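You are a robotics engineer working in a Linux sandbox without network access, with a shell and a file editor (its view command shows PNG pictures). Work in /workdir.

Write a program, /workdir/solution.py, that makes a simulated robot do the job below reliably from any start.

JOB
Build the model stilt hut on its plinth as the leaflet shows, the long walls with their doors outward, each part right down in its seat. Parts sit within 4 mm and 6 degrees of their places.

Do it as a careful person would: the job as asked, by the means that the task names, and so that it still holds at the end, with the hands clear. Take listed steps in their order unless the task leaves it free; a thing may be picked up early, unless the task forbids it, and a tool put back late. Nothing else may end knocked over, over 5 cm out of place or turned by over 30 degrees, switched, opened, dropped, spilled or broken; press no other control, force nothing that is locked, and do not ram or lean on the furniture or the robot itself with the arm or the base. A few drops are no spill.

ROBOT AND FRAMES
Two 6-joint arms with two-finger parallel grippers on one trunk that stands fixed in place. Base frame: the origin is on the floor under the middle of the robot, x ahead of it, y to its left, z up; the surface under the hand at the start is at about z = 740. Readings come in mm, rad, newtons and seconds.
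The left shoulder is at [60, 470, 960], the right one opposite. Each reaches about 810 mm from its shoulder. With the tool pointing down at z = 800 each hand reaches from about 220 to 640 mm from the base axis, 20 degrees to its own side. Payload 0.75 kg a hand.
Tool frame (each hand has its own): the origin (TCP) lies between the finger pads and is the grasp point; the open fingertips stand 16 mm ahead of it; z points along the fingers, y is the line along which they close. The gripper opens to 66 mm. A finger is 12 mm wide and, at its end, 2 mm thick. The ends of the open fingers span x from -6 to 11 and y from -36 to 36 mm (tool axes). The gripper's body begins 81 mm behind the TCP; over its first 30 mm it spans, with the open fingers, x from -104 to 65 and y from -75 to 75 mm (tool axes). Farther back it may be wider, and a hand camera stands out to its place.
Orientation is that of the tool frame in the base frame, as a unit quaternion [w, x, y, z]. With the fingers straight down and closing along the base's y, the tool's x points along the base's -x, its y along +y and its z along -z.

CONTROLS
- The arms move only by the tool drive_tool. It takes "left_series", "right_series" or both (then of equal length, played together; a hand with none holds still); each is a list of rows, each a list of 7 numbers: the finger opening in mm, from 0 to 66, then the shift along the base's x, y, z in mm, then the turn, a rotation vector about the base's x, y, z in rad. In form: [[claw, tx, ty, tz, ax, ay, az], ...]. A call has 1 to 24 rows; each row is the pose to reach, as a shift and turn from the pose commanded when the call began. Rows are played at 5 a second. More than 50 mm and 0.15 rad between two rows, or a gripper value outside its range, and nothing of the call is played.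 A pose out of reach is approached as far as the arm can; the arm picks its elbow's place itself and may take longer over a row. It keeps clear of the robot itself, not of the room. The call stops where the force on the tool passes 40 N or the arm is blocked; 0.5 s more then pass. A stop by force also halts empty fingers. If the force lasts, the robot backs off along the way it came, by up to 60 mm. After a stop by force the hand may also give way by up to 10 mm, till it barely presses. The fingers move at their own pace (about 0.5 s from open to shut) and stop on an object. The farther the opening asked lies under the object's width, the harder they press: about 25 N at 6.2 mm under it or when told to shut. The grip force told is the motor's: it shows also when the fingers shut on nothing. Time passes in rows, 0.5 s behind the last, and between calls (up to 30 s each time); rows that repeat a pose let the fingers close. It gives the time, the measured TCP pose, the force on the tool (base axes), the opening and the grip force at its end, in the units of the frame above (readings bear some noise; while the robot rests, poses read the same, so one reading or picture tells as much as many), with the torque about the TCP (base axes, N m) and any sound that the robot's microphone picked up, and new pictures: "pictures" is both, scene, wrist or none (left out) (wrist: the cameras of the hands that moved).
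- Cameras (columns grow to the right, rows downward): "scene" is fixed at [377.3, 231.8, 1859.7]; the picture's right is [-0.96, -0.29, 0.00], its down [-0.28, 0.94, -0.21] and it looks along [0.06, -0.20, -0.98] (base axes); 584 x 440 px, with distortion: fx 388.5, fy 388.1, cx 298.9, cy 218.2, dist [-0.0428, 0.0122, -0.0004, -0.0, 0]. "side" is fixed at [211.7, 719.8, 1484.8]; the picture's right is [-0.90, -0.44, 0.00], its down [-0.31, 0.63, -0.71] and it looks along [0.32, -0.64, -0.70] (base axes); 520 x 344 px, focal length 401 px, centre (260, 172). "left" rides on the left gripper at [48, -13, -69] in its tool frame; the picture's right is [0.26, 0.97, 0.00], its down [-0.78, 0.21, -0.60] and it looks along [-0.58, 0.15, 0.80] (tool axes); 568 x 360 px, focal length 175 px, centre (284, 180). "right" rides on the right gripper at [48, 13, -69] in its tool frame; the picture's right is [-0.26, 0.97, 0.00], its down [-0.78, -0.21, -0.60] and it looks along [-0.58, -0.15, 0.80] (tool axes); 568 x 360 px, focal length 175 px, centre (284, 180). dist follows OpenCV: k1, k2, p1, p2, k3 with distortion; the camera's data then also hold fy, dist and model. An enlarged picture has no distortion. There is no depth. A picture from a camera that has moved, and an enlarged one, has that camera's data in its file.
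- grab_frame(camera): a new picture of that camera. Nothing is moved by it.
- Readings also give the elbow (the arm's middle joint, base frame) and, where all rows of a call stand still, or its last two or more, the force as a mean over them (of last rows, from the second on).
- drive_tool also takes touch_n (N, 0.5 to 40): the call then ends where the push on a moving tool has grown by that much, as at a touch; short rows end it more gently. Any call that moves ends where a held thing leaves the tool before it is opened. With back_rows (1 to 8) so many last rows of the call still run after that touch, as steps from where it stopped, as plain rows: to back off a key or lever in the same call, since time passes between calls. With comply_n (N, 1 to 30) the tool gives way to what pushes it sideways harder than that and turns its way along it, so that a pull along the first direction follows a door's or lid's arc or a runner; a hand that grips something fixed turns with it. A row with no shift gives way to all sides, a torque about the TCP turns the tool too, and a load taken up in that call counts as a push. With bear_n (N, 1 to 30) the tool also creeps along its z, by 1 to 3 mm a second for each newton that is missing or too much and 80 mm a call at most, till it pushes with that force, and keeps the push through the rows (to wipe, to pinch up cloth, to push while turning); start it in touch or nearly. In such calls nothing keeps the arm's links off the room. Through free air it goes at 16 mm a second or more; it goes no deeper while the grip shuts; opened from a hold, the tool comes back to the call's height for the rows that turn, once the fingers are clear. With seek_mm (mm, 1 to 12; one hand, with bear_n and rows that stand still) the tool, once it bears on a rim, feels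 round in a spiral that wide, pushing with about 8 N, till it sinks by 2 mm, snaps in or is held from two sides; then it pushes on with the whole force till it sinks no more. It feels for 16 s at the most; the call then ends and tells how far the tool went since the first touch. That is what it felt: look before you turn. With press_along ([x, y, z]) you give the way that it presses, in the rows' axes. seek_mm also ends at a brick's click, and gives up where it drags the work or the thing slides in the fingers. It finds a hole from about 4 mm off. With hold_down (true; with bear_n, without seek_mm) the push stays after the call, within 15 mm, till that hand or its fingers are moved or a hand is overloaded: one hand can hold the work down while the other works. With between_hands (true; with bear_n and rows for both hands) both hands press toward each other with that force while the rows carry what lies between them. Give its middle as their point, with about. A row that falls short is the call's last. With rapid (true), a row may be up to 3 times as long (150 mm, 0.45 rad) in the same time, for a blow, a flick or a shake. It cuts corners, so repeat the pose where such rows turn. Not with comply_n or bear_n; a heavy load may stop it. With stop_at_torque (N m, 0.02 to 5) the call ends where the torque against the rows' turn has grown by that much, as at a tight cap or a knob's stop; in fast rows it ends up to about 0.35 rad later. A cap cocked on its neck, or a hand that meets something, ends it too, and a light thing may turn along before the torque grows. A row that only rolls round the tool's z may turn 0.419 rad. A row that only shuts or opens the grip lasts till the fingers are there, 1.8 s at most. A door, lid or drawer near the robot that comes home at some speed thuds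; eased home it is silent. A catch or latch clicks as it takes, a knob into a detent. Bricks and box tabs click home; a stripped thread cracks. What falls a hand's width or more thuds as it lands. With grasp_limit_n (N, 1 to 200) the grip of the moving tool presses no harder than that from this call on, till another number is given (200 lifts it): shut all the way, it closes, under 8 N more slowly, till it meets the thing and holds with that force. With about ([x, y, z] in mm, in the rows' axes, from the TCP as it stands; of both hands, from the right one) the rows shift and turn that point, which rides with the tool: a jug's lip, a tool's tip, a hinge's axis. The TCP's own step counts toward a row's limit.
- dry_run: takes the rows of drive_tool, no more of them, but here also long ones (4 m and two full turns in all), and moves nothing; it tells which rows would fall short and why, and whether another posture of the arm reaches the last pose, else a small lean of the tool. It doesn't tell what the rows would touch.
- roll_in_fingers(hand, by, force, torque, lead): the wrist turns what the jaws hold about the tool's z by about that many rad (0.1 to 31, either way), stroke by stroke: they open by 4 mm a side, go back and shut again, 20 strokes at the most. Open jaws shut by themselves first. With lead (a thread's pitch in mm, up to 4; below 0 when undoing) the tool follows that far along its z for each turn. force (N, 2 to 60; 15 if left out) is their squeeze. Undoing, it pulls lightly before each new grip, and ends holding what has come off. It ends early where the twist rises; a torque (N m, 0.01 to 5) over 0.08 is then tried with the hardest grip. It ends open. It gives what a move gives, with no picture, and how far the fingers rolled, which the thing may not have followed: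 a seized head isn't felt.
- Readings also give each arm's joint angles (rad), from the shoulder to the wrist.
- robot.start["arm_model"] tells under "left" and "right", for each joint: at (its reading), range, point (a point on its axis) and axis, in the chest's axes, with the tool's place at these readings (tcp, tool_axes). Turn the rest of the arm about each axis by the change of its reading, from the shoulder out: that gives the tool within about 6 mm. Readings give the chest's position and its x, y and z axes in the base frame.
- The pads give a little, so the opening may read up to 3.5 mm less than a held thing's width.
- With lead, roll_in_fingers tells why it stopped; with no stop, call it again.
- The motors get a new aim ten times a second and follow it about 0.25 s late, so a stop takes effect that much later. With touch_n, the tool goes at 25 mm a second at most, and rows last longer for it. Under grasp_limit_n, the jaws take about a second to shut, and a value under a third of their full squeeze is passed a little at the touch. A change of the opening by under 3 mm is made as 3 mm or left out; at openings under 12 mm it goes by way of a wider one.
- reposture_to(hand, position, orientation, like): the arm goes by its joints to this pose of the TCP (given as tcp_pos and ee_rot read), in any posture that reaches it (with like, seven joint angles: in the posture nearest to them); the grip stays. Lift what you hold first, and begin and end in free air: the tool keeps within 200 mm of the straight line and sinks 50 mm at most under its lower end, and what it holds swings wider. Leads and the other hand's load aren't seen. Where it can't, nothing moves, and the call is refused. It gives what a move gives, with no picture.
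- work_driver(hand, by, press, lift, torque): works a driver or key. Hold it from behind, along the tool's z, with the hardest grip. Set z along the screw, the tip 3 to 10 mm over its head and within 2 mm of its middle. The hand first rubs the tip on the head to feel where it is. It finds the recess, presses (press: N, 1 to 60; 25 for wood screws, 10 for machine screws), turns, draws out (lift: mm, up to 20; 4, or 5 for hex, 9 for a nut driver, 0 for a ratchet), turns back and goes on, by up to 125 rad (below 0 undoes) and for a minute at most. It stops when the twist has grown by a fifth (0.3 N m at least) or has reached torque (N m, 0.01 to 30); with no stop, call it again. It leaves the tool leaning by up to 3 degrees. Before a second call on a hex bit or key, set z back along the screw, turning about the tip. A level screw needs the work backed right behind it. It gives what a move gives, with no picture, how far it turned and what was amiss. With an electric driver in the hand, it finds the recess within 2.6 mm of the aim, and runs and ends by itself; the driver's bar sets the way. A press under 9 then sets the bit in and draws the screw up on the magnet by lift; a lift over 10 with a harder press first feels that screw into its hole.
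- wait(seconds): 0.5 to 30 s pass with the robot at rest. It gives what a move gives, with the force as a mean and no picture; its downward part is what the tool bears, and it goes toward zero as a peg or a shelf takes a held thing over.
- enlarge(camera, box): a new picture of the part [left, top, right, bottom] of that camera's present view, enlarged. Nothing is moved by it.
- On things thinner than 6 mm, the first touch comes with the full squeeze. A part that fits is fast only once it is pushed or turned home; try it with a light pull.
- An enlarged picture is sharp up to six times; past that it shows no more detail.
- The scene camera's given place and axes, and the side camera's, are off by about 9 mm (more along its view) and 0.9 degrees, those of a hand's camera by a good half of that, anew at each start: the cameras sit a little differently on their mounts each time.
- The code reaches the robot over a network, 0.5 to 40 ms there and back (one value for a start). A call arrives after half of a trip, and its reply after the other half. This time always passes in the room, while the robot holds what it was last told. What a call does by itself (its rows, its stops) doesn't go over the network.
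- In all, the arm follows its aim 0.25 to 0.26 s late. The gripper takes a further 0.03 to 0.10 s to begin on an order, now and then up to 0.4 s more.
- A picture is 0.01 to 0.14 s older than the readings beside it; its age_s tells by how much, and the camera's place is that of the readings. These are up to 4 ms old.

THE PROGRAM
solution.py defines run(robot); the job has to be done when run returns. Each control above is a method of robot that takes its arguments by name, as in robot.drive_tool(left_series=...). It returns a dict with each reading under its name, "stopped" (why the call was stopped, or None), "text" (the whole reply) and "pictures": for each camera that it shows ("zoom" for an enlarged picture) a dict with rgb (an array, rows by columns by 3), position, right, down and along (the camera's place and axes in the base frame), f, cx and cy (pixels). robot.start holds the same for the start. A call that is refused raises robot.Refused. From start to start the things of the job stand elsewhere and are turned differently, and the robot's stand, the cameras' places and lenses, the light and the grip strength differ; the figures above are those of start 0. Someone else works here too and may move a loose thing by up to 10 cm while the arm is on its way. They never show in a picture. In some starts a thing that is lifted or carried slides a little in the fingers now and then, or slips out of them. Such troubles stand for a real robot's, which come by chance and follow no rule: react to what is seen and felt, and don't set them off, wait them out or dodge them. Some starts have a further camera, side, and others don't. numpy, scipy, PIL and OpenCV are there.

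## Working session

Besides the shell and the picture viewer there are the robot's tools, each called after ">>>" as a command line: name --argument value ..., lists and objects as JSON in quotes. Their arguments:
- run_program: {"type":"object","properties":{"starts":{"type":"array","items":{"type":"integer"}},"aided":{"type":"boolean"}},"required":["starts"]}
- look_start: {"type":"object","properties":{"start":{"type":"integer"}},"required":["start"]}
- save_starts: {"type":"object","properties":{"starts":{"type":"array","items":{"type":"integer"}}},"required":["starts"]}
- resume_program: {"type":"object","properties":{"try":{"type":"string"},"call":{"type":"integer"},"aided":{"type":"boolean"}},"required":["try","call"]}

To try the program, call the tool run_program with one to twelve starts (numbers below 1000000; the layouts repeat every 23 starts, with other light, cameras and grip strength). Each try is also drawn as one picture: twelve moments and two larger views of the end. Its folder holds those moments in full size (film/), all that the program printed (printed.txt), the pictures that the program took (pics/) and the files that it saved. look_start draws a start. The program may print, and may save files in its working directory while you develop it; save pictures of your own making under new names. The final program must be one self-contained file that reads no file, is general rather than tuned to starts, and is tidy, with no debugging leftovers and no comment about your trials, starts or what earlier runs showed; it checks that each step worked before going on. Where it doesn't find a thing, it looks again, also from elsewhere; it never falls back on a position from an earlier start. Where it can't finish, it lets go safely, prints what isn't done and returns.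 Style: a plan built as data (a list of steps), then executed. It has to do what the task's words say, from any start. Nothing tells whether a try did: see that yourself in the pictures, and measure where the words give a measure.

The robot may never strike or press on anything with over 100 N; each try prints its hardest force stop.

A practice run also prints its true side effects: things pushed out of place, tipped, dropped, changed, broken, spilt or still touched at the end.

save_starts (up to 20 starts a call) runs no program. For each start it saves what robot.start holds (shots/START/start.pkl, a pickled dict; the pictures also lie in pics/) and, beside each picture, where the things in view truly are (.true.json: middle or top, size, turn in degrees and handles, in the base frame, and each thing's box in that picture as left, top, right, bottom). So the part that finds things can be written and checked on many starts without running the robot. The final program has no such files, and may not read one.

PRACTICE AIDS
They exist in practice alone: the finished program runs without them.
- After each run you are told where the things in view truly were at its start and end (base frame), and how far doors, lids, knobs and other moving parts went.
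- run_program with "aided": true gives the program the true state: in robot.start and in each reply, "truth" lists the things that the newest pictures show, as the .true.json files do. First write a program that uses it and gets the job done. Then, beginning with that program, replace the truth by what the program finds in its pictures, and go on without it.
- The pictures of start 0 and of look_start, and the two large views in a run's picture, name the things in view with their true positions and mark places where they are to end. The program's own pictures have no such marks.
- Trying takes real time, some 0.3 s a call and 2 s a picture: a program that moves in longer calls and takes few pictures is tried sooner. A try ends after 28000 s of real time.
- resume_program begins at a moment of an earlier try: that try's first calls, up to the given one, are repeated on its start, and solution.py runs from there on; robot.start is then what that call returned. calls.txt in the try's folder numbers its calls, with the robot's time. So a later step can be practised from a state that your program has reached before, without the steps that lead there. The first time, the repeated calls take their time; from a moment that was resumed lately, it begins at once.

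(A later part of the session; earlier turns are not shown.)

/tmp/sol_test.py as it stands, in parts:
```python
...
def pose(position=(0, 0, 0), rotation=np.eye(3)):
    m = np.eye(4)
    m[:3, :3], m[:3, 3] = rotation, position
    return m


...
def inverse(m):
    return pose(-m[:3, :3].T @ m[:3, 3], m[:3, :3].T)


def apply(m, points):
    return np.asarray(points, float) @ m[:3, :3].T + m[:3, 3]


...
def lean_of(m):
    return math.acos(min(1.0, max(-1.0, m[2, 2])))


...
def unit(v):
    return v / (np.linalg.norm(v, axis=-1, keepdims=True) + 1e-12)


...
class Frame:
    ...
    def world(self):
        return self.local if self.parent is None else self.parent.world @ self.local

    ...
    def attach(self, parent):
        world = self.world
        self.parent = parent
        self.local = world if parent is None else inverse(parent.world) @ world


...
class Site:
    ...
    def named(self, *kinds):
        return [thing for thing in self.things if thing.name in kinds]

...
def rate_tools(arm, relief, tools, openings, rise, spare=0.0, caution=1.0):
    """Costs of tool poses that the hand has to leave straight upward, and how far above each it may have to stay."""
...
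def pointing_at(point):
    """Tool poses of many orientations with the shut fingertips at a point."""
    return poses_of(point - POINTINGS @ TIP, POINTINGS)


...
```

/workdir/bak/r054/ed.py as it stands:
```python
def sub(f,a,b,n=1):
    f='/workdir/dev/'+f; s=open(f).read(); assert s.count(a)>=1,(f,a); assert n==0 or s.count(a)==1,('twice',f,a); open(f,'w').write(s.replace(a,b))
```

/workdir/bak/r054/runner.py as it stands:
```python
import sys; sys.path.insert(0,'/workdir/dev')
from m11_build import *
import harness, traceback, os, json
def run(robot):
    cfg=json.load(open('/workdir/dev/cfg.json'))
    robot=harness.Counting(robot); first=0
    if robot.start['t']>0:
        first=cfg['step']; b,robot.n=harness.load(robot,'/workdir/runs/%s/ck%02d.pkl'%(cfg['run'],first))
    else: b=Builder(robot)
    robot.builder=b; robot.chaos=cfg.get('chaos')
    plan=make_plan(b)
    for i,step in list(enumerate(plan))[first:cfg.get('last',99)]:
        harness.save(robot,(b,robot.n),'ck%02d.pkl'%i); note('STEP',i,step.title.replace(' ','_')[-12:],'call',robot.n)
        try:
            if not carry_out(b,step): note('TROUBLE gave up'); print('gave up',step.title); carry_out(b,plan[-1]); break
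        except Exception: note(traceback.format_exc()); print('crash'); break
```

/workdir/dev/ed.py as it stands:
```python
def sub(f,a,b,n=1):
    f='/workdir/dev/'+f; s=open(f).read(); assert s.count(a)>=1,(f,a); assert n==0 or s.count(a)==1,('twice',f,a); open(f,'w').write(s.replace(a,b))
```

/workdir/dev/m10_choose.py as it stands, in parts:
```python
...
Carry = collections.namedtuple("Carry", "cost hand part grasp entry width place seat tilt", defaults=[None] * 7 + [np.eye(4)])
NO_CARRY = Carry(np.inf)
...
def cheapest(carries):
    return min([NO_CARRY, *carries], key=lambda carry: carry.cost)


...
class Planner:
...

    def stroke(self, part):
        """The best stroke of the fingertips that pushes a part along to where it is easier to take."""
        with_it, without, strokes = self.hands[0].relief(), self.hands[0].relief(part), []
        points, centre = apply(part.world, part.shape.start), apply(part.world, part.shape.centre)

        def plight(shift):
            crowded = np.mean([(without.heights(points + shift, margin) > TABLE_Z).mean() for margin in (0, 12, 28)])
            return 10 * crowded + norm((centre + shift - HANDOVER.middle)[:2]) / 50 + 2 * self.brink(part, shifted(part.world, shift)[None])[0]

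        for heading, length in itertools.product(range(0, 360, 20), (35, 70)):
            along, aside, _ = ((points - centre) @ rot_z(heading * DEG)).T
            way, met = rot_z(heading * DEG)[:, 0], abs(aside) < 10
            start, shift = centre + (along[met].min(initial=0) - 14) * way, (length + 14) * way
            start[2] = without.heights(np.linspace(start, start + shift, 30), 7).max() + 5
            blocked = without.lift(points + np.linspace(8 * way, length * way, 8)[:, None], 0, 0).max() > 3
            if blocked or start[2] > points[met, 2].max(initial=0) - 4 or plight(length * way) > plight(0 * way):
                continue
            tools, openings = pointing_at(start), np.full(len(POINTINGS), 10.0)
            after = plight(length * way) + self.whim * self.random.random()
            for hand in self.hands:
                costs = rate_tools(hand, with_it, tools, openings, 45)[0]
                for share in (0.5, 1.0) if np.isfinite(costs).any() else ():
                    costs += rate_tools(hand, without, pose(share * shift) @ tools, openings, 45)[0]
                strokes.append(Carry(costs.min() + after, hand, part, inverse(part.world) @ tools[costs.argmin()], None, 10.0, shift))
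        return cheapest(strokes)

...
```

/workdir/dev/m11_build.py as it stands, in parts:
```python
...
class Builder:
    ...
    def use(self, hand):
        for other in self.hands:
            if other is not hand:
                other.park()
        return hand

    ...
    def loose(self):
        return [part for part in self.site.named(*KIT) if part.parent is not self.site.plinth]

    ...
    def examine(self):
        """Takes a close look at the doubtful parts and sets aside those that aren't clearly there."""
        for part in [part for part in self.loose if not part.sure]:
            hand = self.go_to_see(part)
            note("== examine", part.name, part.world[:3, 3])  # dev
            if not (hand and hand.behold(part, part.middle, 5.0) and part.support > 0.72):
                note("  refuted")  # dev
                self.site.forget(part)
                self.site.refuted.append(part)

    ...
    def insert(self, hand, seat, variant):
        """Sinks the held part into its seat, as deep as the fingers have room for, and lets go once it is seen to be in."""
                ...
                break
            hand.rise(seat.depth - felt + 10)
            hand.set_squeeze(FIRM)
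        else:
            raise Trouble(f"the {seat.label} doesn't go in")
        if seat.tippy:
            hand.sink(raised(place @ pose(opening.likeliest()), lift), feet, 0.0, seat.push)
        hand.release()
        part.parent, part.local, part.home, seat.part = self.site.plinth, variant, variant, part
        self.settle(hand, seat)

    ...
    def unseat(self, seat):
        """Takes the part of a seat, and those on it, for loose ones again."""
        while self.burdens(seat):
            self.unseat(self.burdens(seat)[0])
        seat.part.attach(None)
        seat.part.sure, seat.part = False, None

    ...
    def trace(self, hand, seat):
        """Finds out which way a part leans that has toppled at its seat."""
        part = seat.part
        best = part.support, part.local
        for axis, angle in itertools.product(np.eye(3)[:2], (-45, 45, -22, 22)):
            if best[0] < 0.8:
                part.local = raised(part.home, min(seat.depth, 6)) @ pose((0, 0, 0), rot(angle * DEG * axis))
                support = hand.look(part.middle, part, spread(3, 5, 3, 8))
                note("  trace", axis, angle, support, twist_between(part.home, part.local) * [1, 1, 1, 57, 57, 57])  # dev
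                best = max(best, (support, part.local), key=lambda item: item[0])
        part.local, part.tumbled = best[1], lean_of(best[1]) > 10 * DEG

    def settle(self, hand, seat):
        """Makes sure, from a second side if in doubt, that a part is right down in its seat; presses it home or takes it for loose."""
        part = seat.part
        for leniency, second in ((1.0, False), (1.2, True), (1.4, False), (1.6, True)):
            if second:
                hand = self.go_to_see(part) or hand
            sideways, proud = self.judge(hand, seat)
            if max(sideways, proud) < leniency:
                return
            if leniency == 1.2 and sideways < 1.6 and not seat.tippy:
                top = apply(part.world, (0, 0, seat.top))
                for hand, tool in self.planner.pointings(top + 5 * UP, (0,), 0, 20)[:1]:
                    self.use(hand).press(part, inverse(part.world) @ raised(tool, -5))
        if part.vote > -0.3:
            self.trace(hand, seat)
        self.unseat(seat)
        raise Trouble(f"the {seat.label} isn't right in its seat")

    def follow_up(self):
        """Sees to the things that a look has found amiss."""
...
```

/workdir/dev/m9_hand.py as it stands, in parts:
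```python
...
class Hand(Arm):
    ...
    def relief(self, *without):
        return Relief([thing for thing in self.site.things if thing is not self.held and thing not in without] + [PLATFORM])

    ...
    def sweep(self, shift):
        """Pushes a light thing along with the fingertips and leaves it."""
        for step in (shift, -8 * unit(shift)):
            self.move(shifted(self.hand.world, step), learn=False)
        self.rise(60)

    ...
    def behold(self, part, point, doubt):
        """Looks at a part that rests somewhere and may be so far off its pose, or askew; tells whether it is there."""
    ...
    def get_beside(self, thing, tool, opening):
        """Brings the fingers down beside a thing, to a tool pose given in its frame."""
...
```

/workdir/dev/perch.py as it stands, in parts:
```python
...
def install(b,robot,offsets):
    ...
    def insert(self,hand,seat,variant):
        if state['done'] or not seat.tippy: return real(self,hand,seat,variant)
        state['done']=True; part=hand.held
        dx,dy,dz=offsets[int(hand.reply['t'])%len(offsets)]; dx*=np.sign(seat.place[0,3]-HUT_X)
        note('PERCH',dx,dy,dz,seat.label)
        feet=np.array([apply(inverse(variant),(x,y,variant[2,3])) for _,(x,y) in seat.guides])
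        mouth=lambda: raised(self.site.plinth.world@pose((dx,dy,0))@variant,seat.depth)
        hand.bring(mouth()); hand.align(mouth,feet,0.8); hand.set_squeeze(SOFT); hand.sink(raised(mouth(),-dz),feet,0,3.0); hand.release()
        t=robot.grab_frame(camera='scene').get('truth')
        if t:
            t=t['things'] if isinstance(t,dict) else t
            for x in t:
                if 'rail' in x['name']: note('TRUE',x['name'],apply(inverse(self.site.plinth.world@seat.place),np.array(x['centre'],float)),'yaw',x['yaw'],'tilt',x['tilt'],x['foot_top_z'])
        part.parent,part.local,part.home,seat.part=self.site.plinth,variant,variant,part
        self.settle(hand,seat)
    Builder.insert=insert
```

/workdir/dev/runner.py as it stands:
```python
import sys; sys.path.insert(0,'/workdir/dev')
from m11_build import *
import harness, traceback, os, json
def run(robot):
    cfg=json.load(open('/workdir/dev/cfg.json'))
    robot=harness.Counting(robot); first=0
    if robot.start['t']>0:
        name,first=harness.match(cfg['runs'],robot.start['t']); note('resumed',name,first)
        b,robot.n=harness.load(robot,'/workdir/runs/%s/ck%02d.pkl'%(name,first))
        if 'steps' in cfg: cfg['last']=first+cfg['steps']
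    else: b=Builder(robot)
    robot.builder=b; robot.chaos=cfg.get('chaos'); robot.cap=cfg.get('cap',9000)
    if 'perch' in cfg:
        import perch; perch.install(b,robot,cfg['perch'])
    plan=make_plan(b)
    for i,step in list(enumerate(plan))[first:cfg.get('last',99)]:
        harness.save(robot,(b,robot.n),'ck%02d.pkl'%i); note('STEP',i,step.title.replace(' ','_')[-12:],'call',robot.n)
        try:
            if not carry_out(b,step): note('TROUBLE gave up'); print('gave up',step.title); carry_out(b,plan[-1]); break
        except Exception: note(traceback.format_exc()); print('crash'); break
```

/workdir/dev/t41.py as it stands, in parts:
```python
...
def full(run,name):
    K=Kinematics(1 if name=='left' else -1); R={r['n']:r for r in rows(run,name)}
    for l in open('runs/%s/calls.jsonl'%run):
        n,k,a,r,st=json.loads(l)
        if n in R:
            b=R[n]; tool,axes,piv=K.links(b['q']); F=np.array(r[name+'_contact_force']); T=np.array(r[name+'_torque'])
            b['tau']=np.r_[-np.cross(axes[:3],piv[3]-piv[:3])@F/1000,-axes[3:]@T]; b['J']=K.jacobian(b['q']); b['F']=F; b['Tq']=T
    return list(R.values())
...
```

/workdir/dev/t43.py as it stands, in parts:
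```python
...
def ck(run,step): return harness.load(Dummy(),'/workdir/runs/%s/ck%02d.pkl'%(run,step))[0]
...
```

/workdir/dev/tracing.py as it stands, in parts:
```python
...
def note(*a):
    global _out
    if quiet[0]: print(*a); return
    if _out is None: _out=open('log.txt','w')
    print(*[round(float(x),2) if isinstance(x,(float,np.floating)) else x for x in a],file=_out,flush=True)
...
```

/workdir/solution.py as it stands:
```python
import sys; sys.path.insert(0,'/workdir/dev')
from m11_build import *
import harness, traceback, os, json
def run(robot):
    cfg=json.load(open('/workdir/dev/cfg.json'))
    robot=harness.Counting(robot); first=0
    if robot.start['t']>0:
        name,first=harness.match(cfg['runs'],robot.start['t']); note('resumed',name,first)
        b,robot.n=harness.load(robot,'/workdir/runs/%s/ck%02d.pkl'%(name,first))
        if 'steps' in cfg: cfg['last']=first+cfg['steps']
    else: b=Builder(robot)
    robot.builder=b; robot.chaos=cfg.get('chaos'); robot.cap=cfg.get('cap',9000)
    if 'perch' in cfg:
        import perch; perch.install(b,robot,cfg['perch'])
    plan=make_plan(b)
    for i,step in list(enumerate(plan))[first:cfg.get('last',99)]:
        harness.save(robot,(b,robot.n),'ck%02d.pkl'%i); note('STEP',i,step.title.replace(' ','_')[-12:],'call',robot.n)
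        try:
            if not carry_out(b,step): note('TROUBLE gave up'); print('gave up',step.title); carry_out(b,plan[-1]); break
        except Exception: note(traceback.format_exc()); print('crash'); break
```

```bash
cd /workdir; grep -n "def pointing_at" -B3 -A8 dev/m*.py | cut -d- -f3- | head -30; grep -n "def pointings" -A12 dev/m10_choose.py; python3 - <<'E'
import sys; sys.path.insert(0,'dev')
from ed import sub
sub('m10_choose.py','''    def stroke(self, part):
        """The best stroke of the fingertips that pushes a part along to where it is easier to take."""
        with_it, without, strokes = self.hands[0].relief(), self.hands[0].relief(part), []
''','''    def strokes(self, part, reliefs, start, shift, extra):
        """For each hand, its best stroke of the fingertips along a line; reliefs are those with and without the part that is pushed."""
        tools, openings = pointing_at(start), np.full(len(POINTINGS), 10.0)
        for hand in self.hands:
            costs = rate_tools(hand, reliefs[0], tools, openings, 45)[0]
            for share in (0.5, 1.0) if np.isfinite(costs).any() else ():
                costs += rate_tools(hand, reliefs[1], pose(share * shift) @ tools, openings, 45)[0]
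            yield Carry(costs.min() + extra, hand, part, inverse(part.world) @ tools[costs.argmin()], None, 10.0, shift)

    def righting(self, part):
        """The best stroke of the fingertips that pushes the top of a leaning part till it all but stands."""
        reliefs, way = (self.hands[0].relief(), self.hands[0].relief(part)), -unit(part.world[:3, 2] * (1, 1, 0))
        shift = (part.shape.high[2] * math.sin(lean_of(part.world) - 5 * DEG) + 7) * way
        tops = apply(part.world, part.shape.high * np.outer((-0.95, -0.85, 0, 0.85, 0.95), np.cross(way @ part.world[:3, :3], UP)) + (part.shape.high[2] - 5) * UP)
        return cheapest(stroke for top in tops for stroke in self.strokes(part, reliefs, top - 17 * way, shift, 0.0))

    def stroke(self, part):
        """The best stroke of the fingertips that pushes a part along to where it is easier to take."""
        with_it, without, strokes = self.hands[0].relief(), self.hands[0].relief(part), []
''')
sub('m10_choose.py','''            tools, openings = pointing_at(start), np.full(len(POINTINGS), 10.0)
            after = plight(length * way) + self.whim * self.random.random()
            for hand in self.hands:
                costs = rate_tools(hand, with_it, tools, openings, 45)[0]
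                for share in (0.5, 1.0) if np.isfinite(costs).any() else ():
                    costs += rate_tools(hand, without, pose(share * shift) @ tools, openings, 45)[0]
                strokes.append(Carry(costs.min() + after, hand, part, inverse(part.world) @ tools[costs.argmin()], None, 10.0, shift))
''','''            strokes += self.strokes(part, (with_it, without), start, shift, plight(length * way) + self.whim * self.random.random())
''')
sub('m11_build.py','''            if not (hand and hand.behold(part, part.middle, 5.0) and part.support > 0.72):
''','''            least = 0.62 if abs(part.world[2] - STANDING[2]).max() < 0.01 else 0.72
            if not (hand and hand.behold(part, part.middle, 5.0) and part.support > least):
''')
E
grep -n "^STANDING\|^POINTINGS" dev/m*.py; cat dev/t43.py
```

```text
                      for heading in range(0, 360, 20 if tilt else 360) for roll in range(0, 360, 30)])


dev/m8_plan.py:219:def pointing_at(point):
    """Tool poses of many orientations with the shut fingertips at a point."""
    return poses_of(point - POINTINGS @ TIP, POINTINGS)
249:    def pointings(self, point, backs, opening, rise):
250-        """Hands and tool poses, the best first, that have the fingertips at a point, or so far back from it."""
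251-        tools = np.concatenate([pointing_at(point) @ pose((0, 0, -back)) for back in backs])
252-        relief, away = self.hands[0].relief(), np.repeat(backs, len(POINTINGS)) / 60
253-        costs = [rate_tools(hand, relief, tools, np.full(len(tools), opening), rise)[0] + away for hand in self.hands]
254-        costs = np.ravel(costs) + (0.5 + self.whim) * self.random.random(2 * len(tools))
255-        return [(self.hands[i // len(tools)], tools[i % len(tools)]) for i in np.argsort(costs)[:min(16, np.isfinite(costs).sum())]]
256-
257-    def stroke(self, part):
258-        """The best stroke of the fingertips that pushes a part along to where it is easier to take."""
259-        with_it, without, strokes = self.hands[0].relief(), self.hands[0].relief(part), []
260-        points, centre = apply(part.world, part.shape.start), apply(part.world, part.shape.centre)
261-
dev/m3_kit.py:126:STANDING = upright(0, 0, TABLE_Z)
dev/m8_plan.py:215:POINTINGS = np.array([rot_z(heading * DEG) @ rot_y(math.pi - tilt * DEG) @ rot_z(roll * DEG) for tilt in (0, 15, 28, 40)
"load a checkpoint offline"
import sys,time; sys.path.insert(0,'/workdir/dev')
from m11_build import *
import harness,tracing; tracing.quiet[0]=True
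class Dummy:
    class Refused(Exception): pass
def ck(run,step): return harness.load(Dummy(),'/workdir/runs/%s/ck%02d.pkl'%(run,step))[0]
def top(b,name,extra=()):
    k=1.0; im=np.full((760,1400,3),255,np.uint8); P=lambda p:np.c_[700-p[:,1],900-p[:,0]].astype(np.int32)
    for t in [b.site.table]+sorted(b.site.things,key=lambda t:t.middle[2])+list(extra):
        h=cv2.convexHull(P(t.corners)); c=PALETTE[t.shape.solids[0].material][::-1].tolist()
        if t in extra: cv2.polylines(im,[h],True,(255,0,255),1)
        else: cv2.fillConvexPoly(im,h,c); cv2.polylines(im,[h],True,(0,0,0),1)
    cv2.imwrite('/workdir/v/'+name,im)
if __name__=='__main__':
    b=ck('044_start46',12); p=b.planner; s=b.site
    print(s.table.world[:3,3],yaw_of(s.table.world)/DEG,s.plinth.world[:3,3])
    seat=b.in_order(b.stages)[0]; part=s.named('deck')[0]; relief=b.hands[0].relief(part)
    fin=p.finals(seat,relief)
    for h,g in fin.items(): print(h.name,g.costs,[round(lean_of(-t)/DEG) for t in g.tools])
    pl=p.free_places(part,STANDING); print(len(pl))
    takes={h:g.varied() for h,g in p.takes(part,STANDING,relief,False).items()}
    a=p.best_at(pl,relief,takes)[0]; c=p.best_at(pl,relief,fin)[0]; ok=np.isfinite(a+c); print(np.isfinite(a).sum(),np.isfinite(c).sum(),ok.sum(),np.sort((a+c)[ok])[:20])
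    top(b,'a.png',[Body('deck',part.shape,m) for m in pl[ok][:40]])
```

```bash
cd /workdir; python3 - <<'E'
import sys; sys.path.insert(0,'dev')
from ed import sub
sub('m10_choose.py','''        tops = apply(part.world, part.shape.high * np.outer((-0.95, -0.85, 0, 0.85, 0.95), np.cross(way @ part.world[:3, :3], UP)) + (part.shape.high[2] - 5) * UP)
''','''        hinge = part.shape.high * unit(np.cross(way @ part.world[:3, :3], UP))
        tops = apply(part.world, np.outer((-0.93, -0.8, 0, 0.8, 0.93), hinge) + (part.shape.high[2] - 5) * UP)
''')
sub('m11_build.py','''        part.local, part.tumbled = best[1], lean_of(best[1]) > 10 * DEG

    def settle(self, hand, seat):
        """Makes sure, from a second side if in doubt, that a part is right down in its seat; presses it home or takes it for loose."""
''','''        part.local, part.tumbled = best[1], lean_of(best[1]) > 10 * DEG

    def right(self, seat):
        """Pushes a part upright that leans at its seat; tells with which hand, if any."""
        part, home = seat.part, seat.part.home
        stroke = self.planner.righting(part) if part.tumbled and seat.tippy else NO_CARRY
        if stroke.hand:
            note("== RIGHT", stroke.hand.name, "cost", stroke.cost, stroke.place, stroke.grasp[:3, 3])  # dev
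            seat.part = None
            part.attach(None)
            self.use(stroke.hand).get_beside(part, stroke.grasp, stroke.width)
            stroke.hand.sweep(stroke.place)
            self.occupy(seat, part, home)
        return stroke.hand

    def occupy(self, seat, part, variant):
        part.parent, part.local, part.home, part.tumbled, seat.part = self.site.plinth, variant, variant, False, part

    def settle(self, hand, seat, tries=2):
        """Makes sure, from a second side if in doubt, that a part is right down in its seat; gets it home or takes it for loose."""
''')
sub('m11_build.py','''            self.trace(hand, seat)
        self.unseat(seat)
''','''            self.trace(hand, seat)
            if tries and (hand := self.right(seat)):
                return self.settle(hand, seat, tries - 1)
        self.unseat(seat)
''')
sub('m11_build.py','''        part.parent, part.local, part.home, seat.part = self.site.plinth, variant, variant, part
''','''        self.occupy(seat, part, variant)
''')
E
cat > dev/t54.py <<'E'
from t43 import *
b=ck('073_start178',19); p=[r for r in b.site.named('railing') if r.parent is None][0]
print(p.world[:3,3],lean_of(p.world)/DEG)
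t=time.time(); s=b.planner.righting(p); print(s.cost,s.hand and s.hand.name,s.place,s.hand and apply(s.grasp,TIP),s.hand and lean_of(-(p.world@s.grasp))/DEG,time.time()-t)
E
cd dev; python3 t54.py
```

```text
[560.3   44.52 839.04] 35.08003949970253
1.644123703703336 left [22.88 -1.59 -0.  ] [ 13.87 -51.23  36.57] 27.999999999999844 0.34885740280151367
```

```bash
cd /workdir; python3 - <<'E'
import sys; sys.path.insert(0,'dev')
from ed import sub
sub('m10_choose.py','''(part.shape.high[2] - 5) * UP)''','''(part.shape.high[2] - 10) * UP)''')
sub('m10_choose.py','''top - 17 * way, shift, 0.0))''','''top - 20 * way, shift, 0.0))''')
sub('perch.py','''        part.parent,part.local,part.home,seat.part=self.site.plinth,variant,variant,part
''','''        self.occupy(seat,part,variant)
''')
E
cd dev; python3 t54.py; cd ..; echo '{"runs":["065_start178"],"steps":1,"cap":700,"perch":[[-4,0,0]]}' > dev/cfg.json
```

```text
[560.3   44.52 839.04] 35.08003949970253
1.7889892001871646 left [22.88 -1.59 -0.  ] [ 16.32 -51.25  33.29] 27.999999999999886 0.34203290939331055
```

>>> resume_program --try "065_start178" --call 649

```text
start 178: the program ran to its end; ended at 797 s after 78 calls; force stops 0; side effects: none; picture: runs/074_start178/film.png
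truly, at the start (base frame, mm): hut plinth middle [477.0, 76.0, 755.0], turned 175.0 degrees; dark stilt middle [321.0, 310.0, 782.0], turned -91.0 degrees; dark stilt middle [320.0, 264.0, 782.0], turned -91.0 degrees; dark stilt middle [319.0, 218.0, 782.0], turned -91.0 degrees; dark stilt middle [319.0, 172.0, 782.0], turned -91.0 degrees; dark beam middle [437.0, 333.0, 754.0], turned -89.0 degrees; deck board middle [508.0, 429.0, 747.0], turned -4.0 degrees; long wall middle [305.0, -127.0, 768.0], turned -76.0 degrees; white end wall middle [424.0, -95.0, 764.0], turned -41.0 degrees; roof half middle [290.0, 7.0, 762.0], turned -75.0 degrees; white railing middle [451.0, -388.0, 756.0], turned -169.0 degrees; dark beam middle [269.0, 261.0, 754.0], turned 2.0 degrees; deck board middle [425.0, 559.0, 747.0], turned 40.0 degrees; long wall middle [363.0, -145.0, 768.0], turned 81.0 degrees; white end wall middle [519.0, -135.0, 764.0], turned 80.0 degrees; roof half middle [551.0, -246.0, 762.0], turned -10.0 degrees
truly, at the end (base frame, mm): hut plinth middle [477.0, 76.0, 755.0], turned 175.0 degrees; dark stilt middle [435.0, 10.0, 784.0], turned 144.0 degrees; dark stilt middle [518.0, 3.0, 784.0], turned 175.0 degrees; deck board middle [478.0, 20.0, 833.0], turned 175.0 degrees; long wall middle [478.0, 22.0, 862.0], turned -5.0 degrees; white end wall middle [438.0, 51.0, 858.0], turned -5.0 degrees; roof half middle [290.0, 7.0, 762.0], turned -75.0 degrees; white railing middle [451.0, -388.0, 756.0], turned -169.0 degrees; deck board middle [483.0, 77.0, 833.0], turned 175.0 degrees; long wall middle [482.0, 75.0, 862.0], turned 175.0 degrees; white end wall middle [522.0, 44.0, 858.0], turned 175.0 degrees; roof half middle [551.0, -246.0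, 762.0], turned -10.0 degrees; white railing middle [559.0, 42.0, 850.0], turned 175.0 degrees; white flag pole middle [556.0, 309.0, 796.0], turned -153.0 degrees; wooden stair middle [510.0, 248.0, 774.0], turned 110.0 degrees; blue boat middle [334.0, -295.0, 752.0], turned -93.0 degrees
```

```bash
cd /workdir; for r in $(ls -d runs/074*); do echo $r; grep "PERCH\|TRUE\|^==\|TROUBLE\|seated\|gone\|refuted\|^railing\|STEP\|lower" $r/log.txt | sed -n '/PERCH/,$p' | cut -c1-150 | head -50; done
```

```text
runs/074_start178
PERCH 4.0 0 0 left railing
  lower -0.58 [-0.97  0.2   0.76] [-0.17  0.46  0.12] [-18.  -11.3   1.8] None
  lower -2.08 [-0.91  0.36 -0.02] [-0.01  0.54  0.18] [-13.4  -9.4   3.9] None
  seated 0.53 [ 2.57  0.36  0.04 -0.54 -1.79  1.91]
  seated 0.35 [0. 0. 0. 0. 0. 0.]
  seated 0.58 [17.14  0.59 16.78 -0.4   1.41  1.8 ]
  seated 0.51 [ 2.18 -1.24  0.89  0.63  2.53  1.65]
== RIGHT left cost 1.78 [22.41 -0.96 -0.  ] [  9.95 -57.61  46.14]
  lower 16.46 [-0.14 -0.28 17.48] [-0.49  0.47 -0.65] [ 1.5 -0.5  3.5] None
  lower 13.46 [ 0.38 -0.53 15.34] [-0.5   0.45 -0.56] [ 1.4 -0.2  3. ] None
  lower 10.46 [ 0.71  0.09 12.51] [-0.3   0.41 -0.55] [ 2.2 -1.   4.6] None
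  lower 7.46 [0.14 0.22 9.8 ] [-0.2   0.67 -0.6 ] [ 1.8 -1.   3.9] None
  lower 4.46 [-0.62  0.67  3.14] [ 0.12  1.16 -0.58] [-7.5  5.3  1.3] None
  lower 0.18 [0.92 0.43 1.05] [-0.18  0.5  -0.44] [ 4.2 -1.6  4.1] None
  lower -1.32 [0.74 0.48 0.06] [-0.25  0.45 -0.4 ] [ 3.  -2.2  4.1] None
  seated 0.71 [-0.22 -0.01  0.41 -0.28  0.03 -0.33]
```

```bash
cd /workdir; echo '{"cap":6300}' > dev/cfg.json; cp dev/runner.py solution.py; mkdir -p bak/r075; cp dev/m*.py bak/r075/
```

```text
(no output)
```

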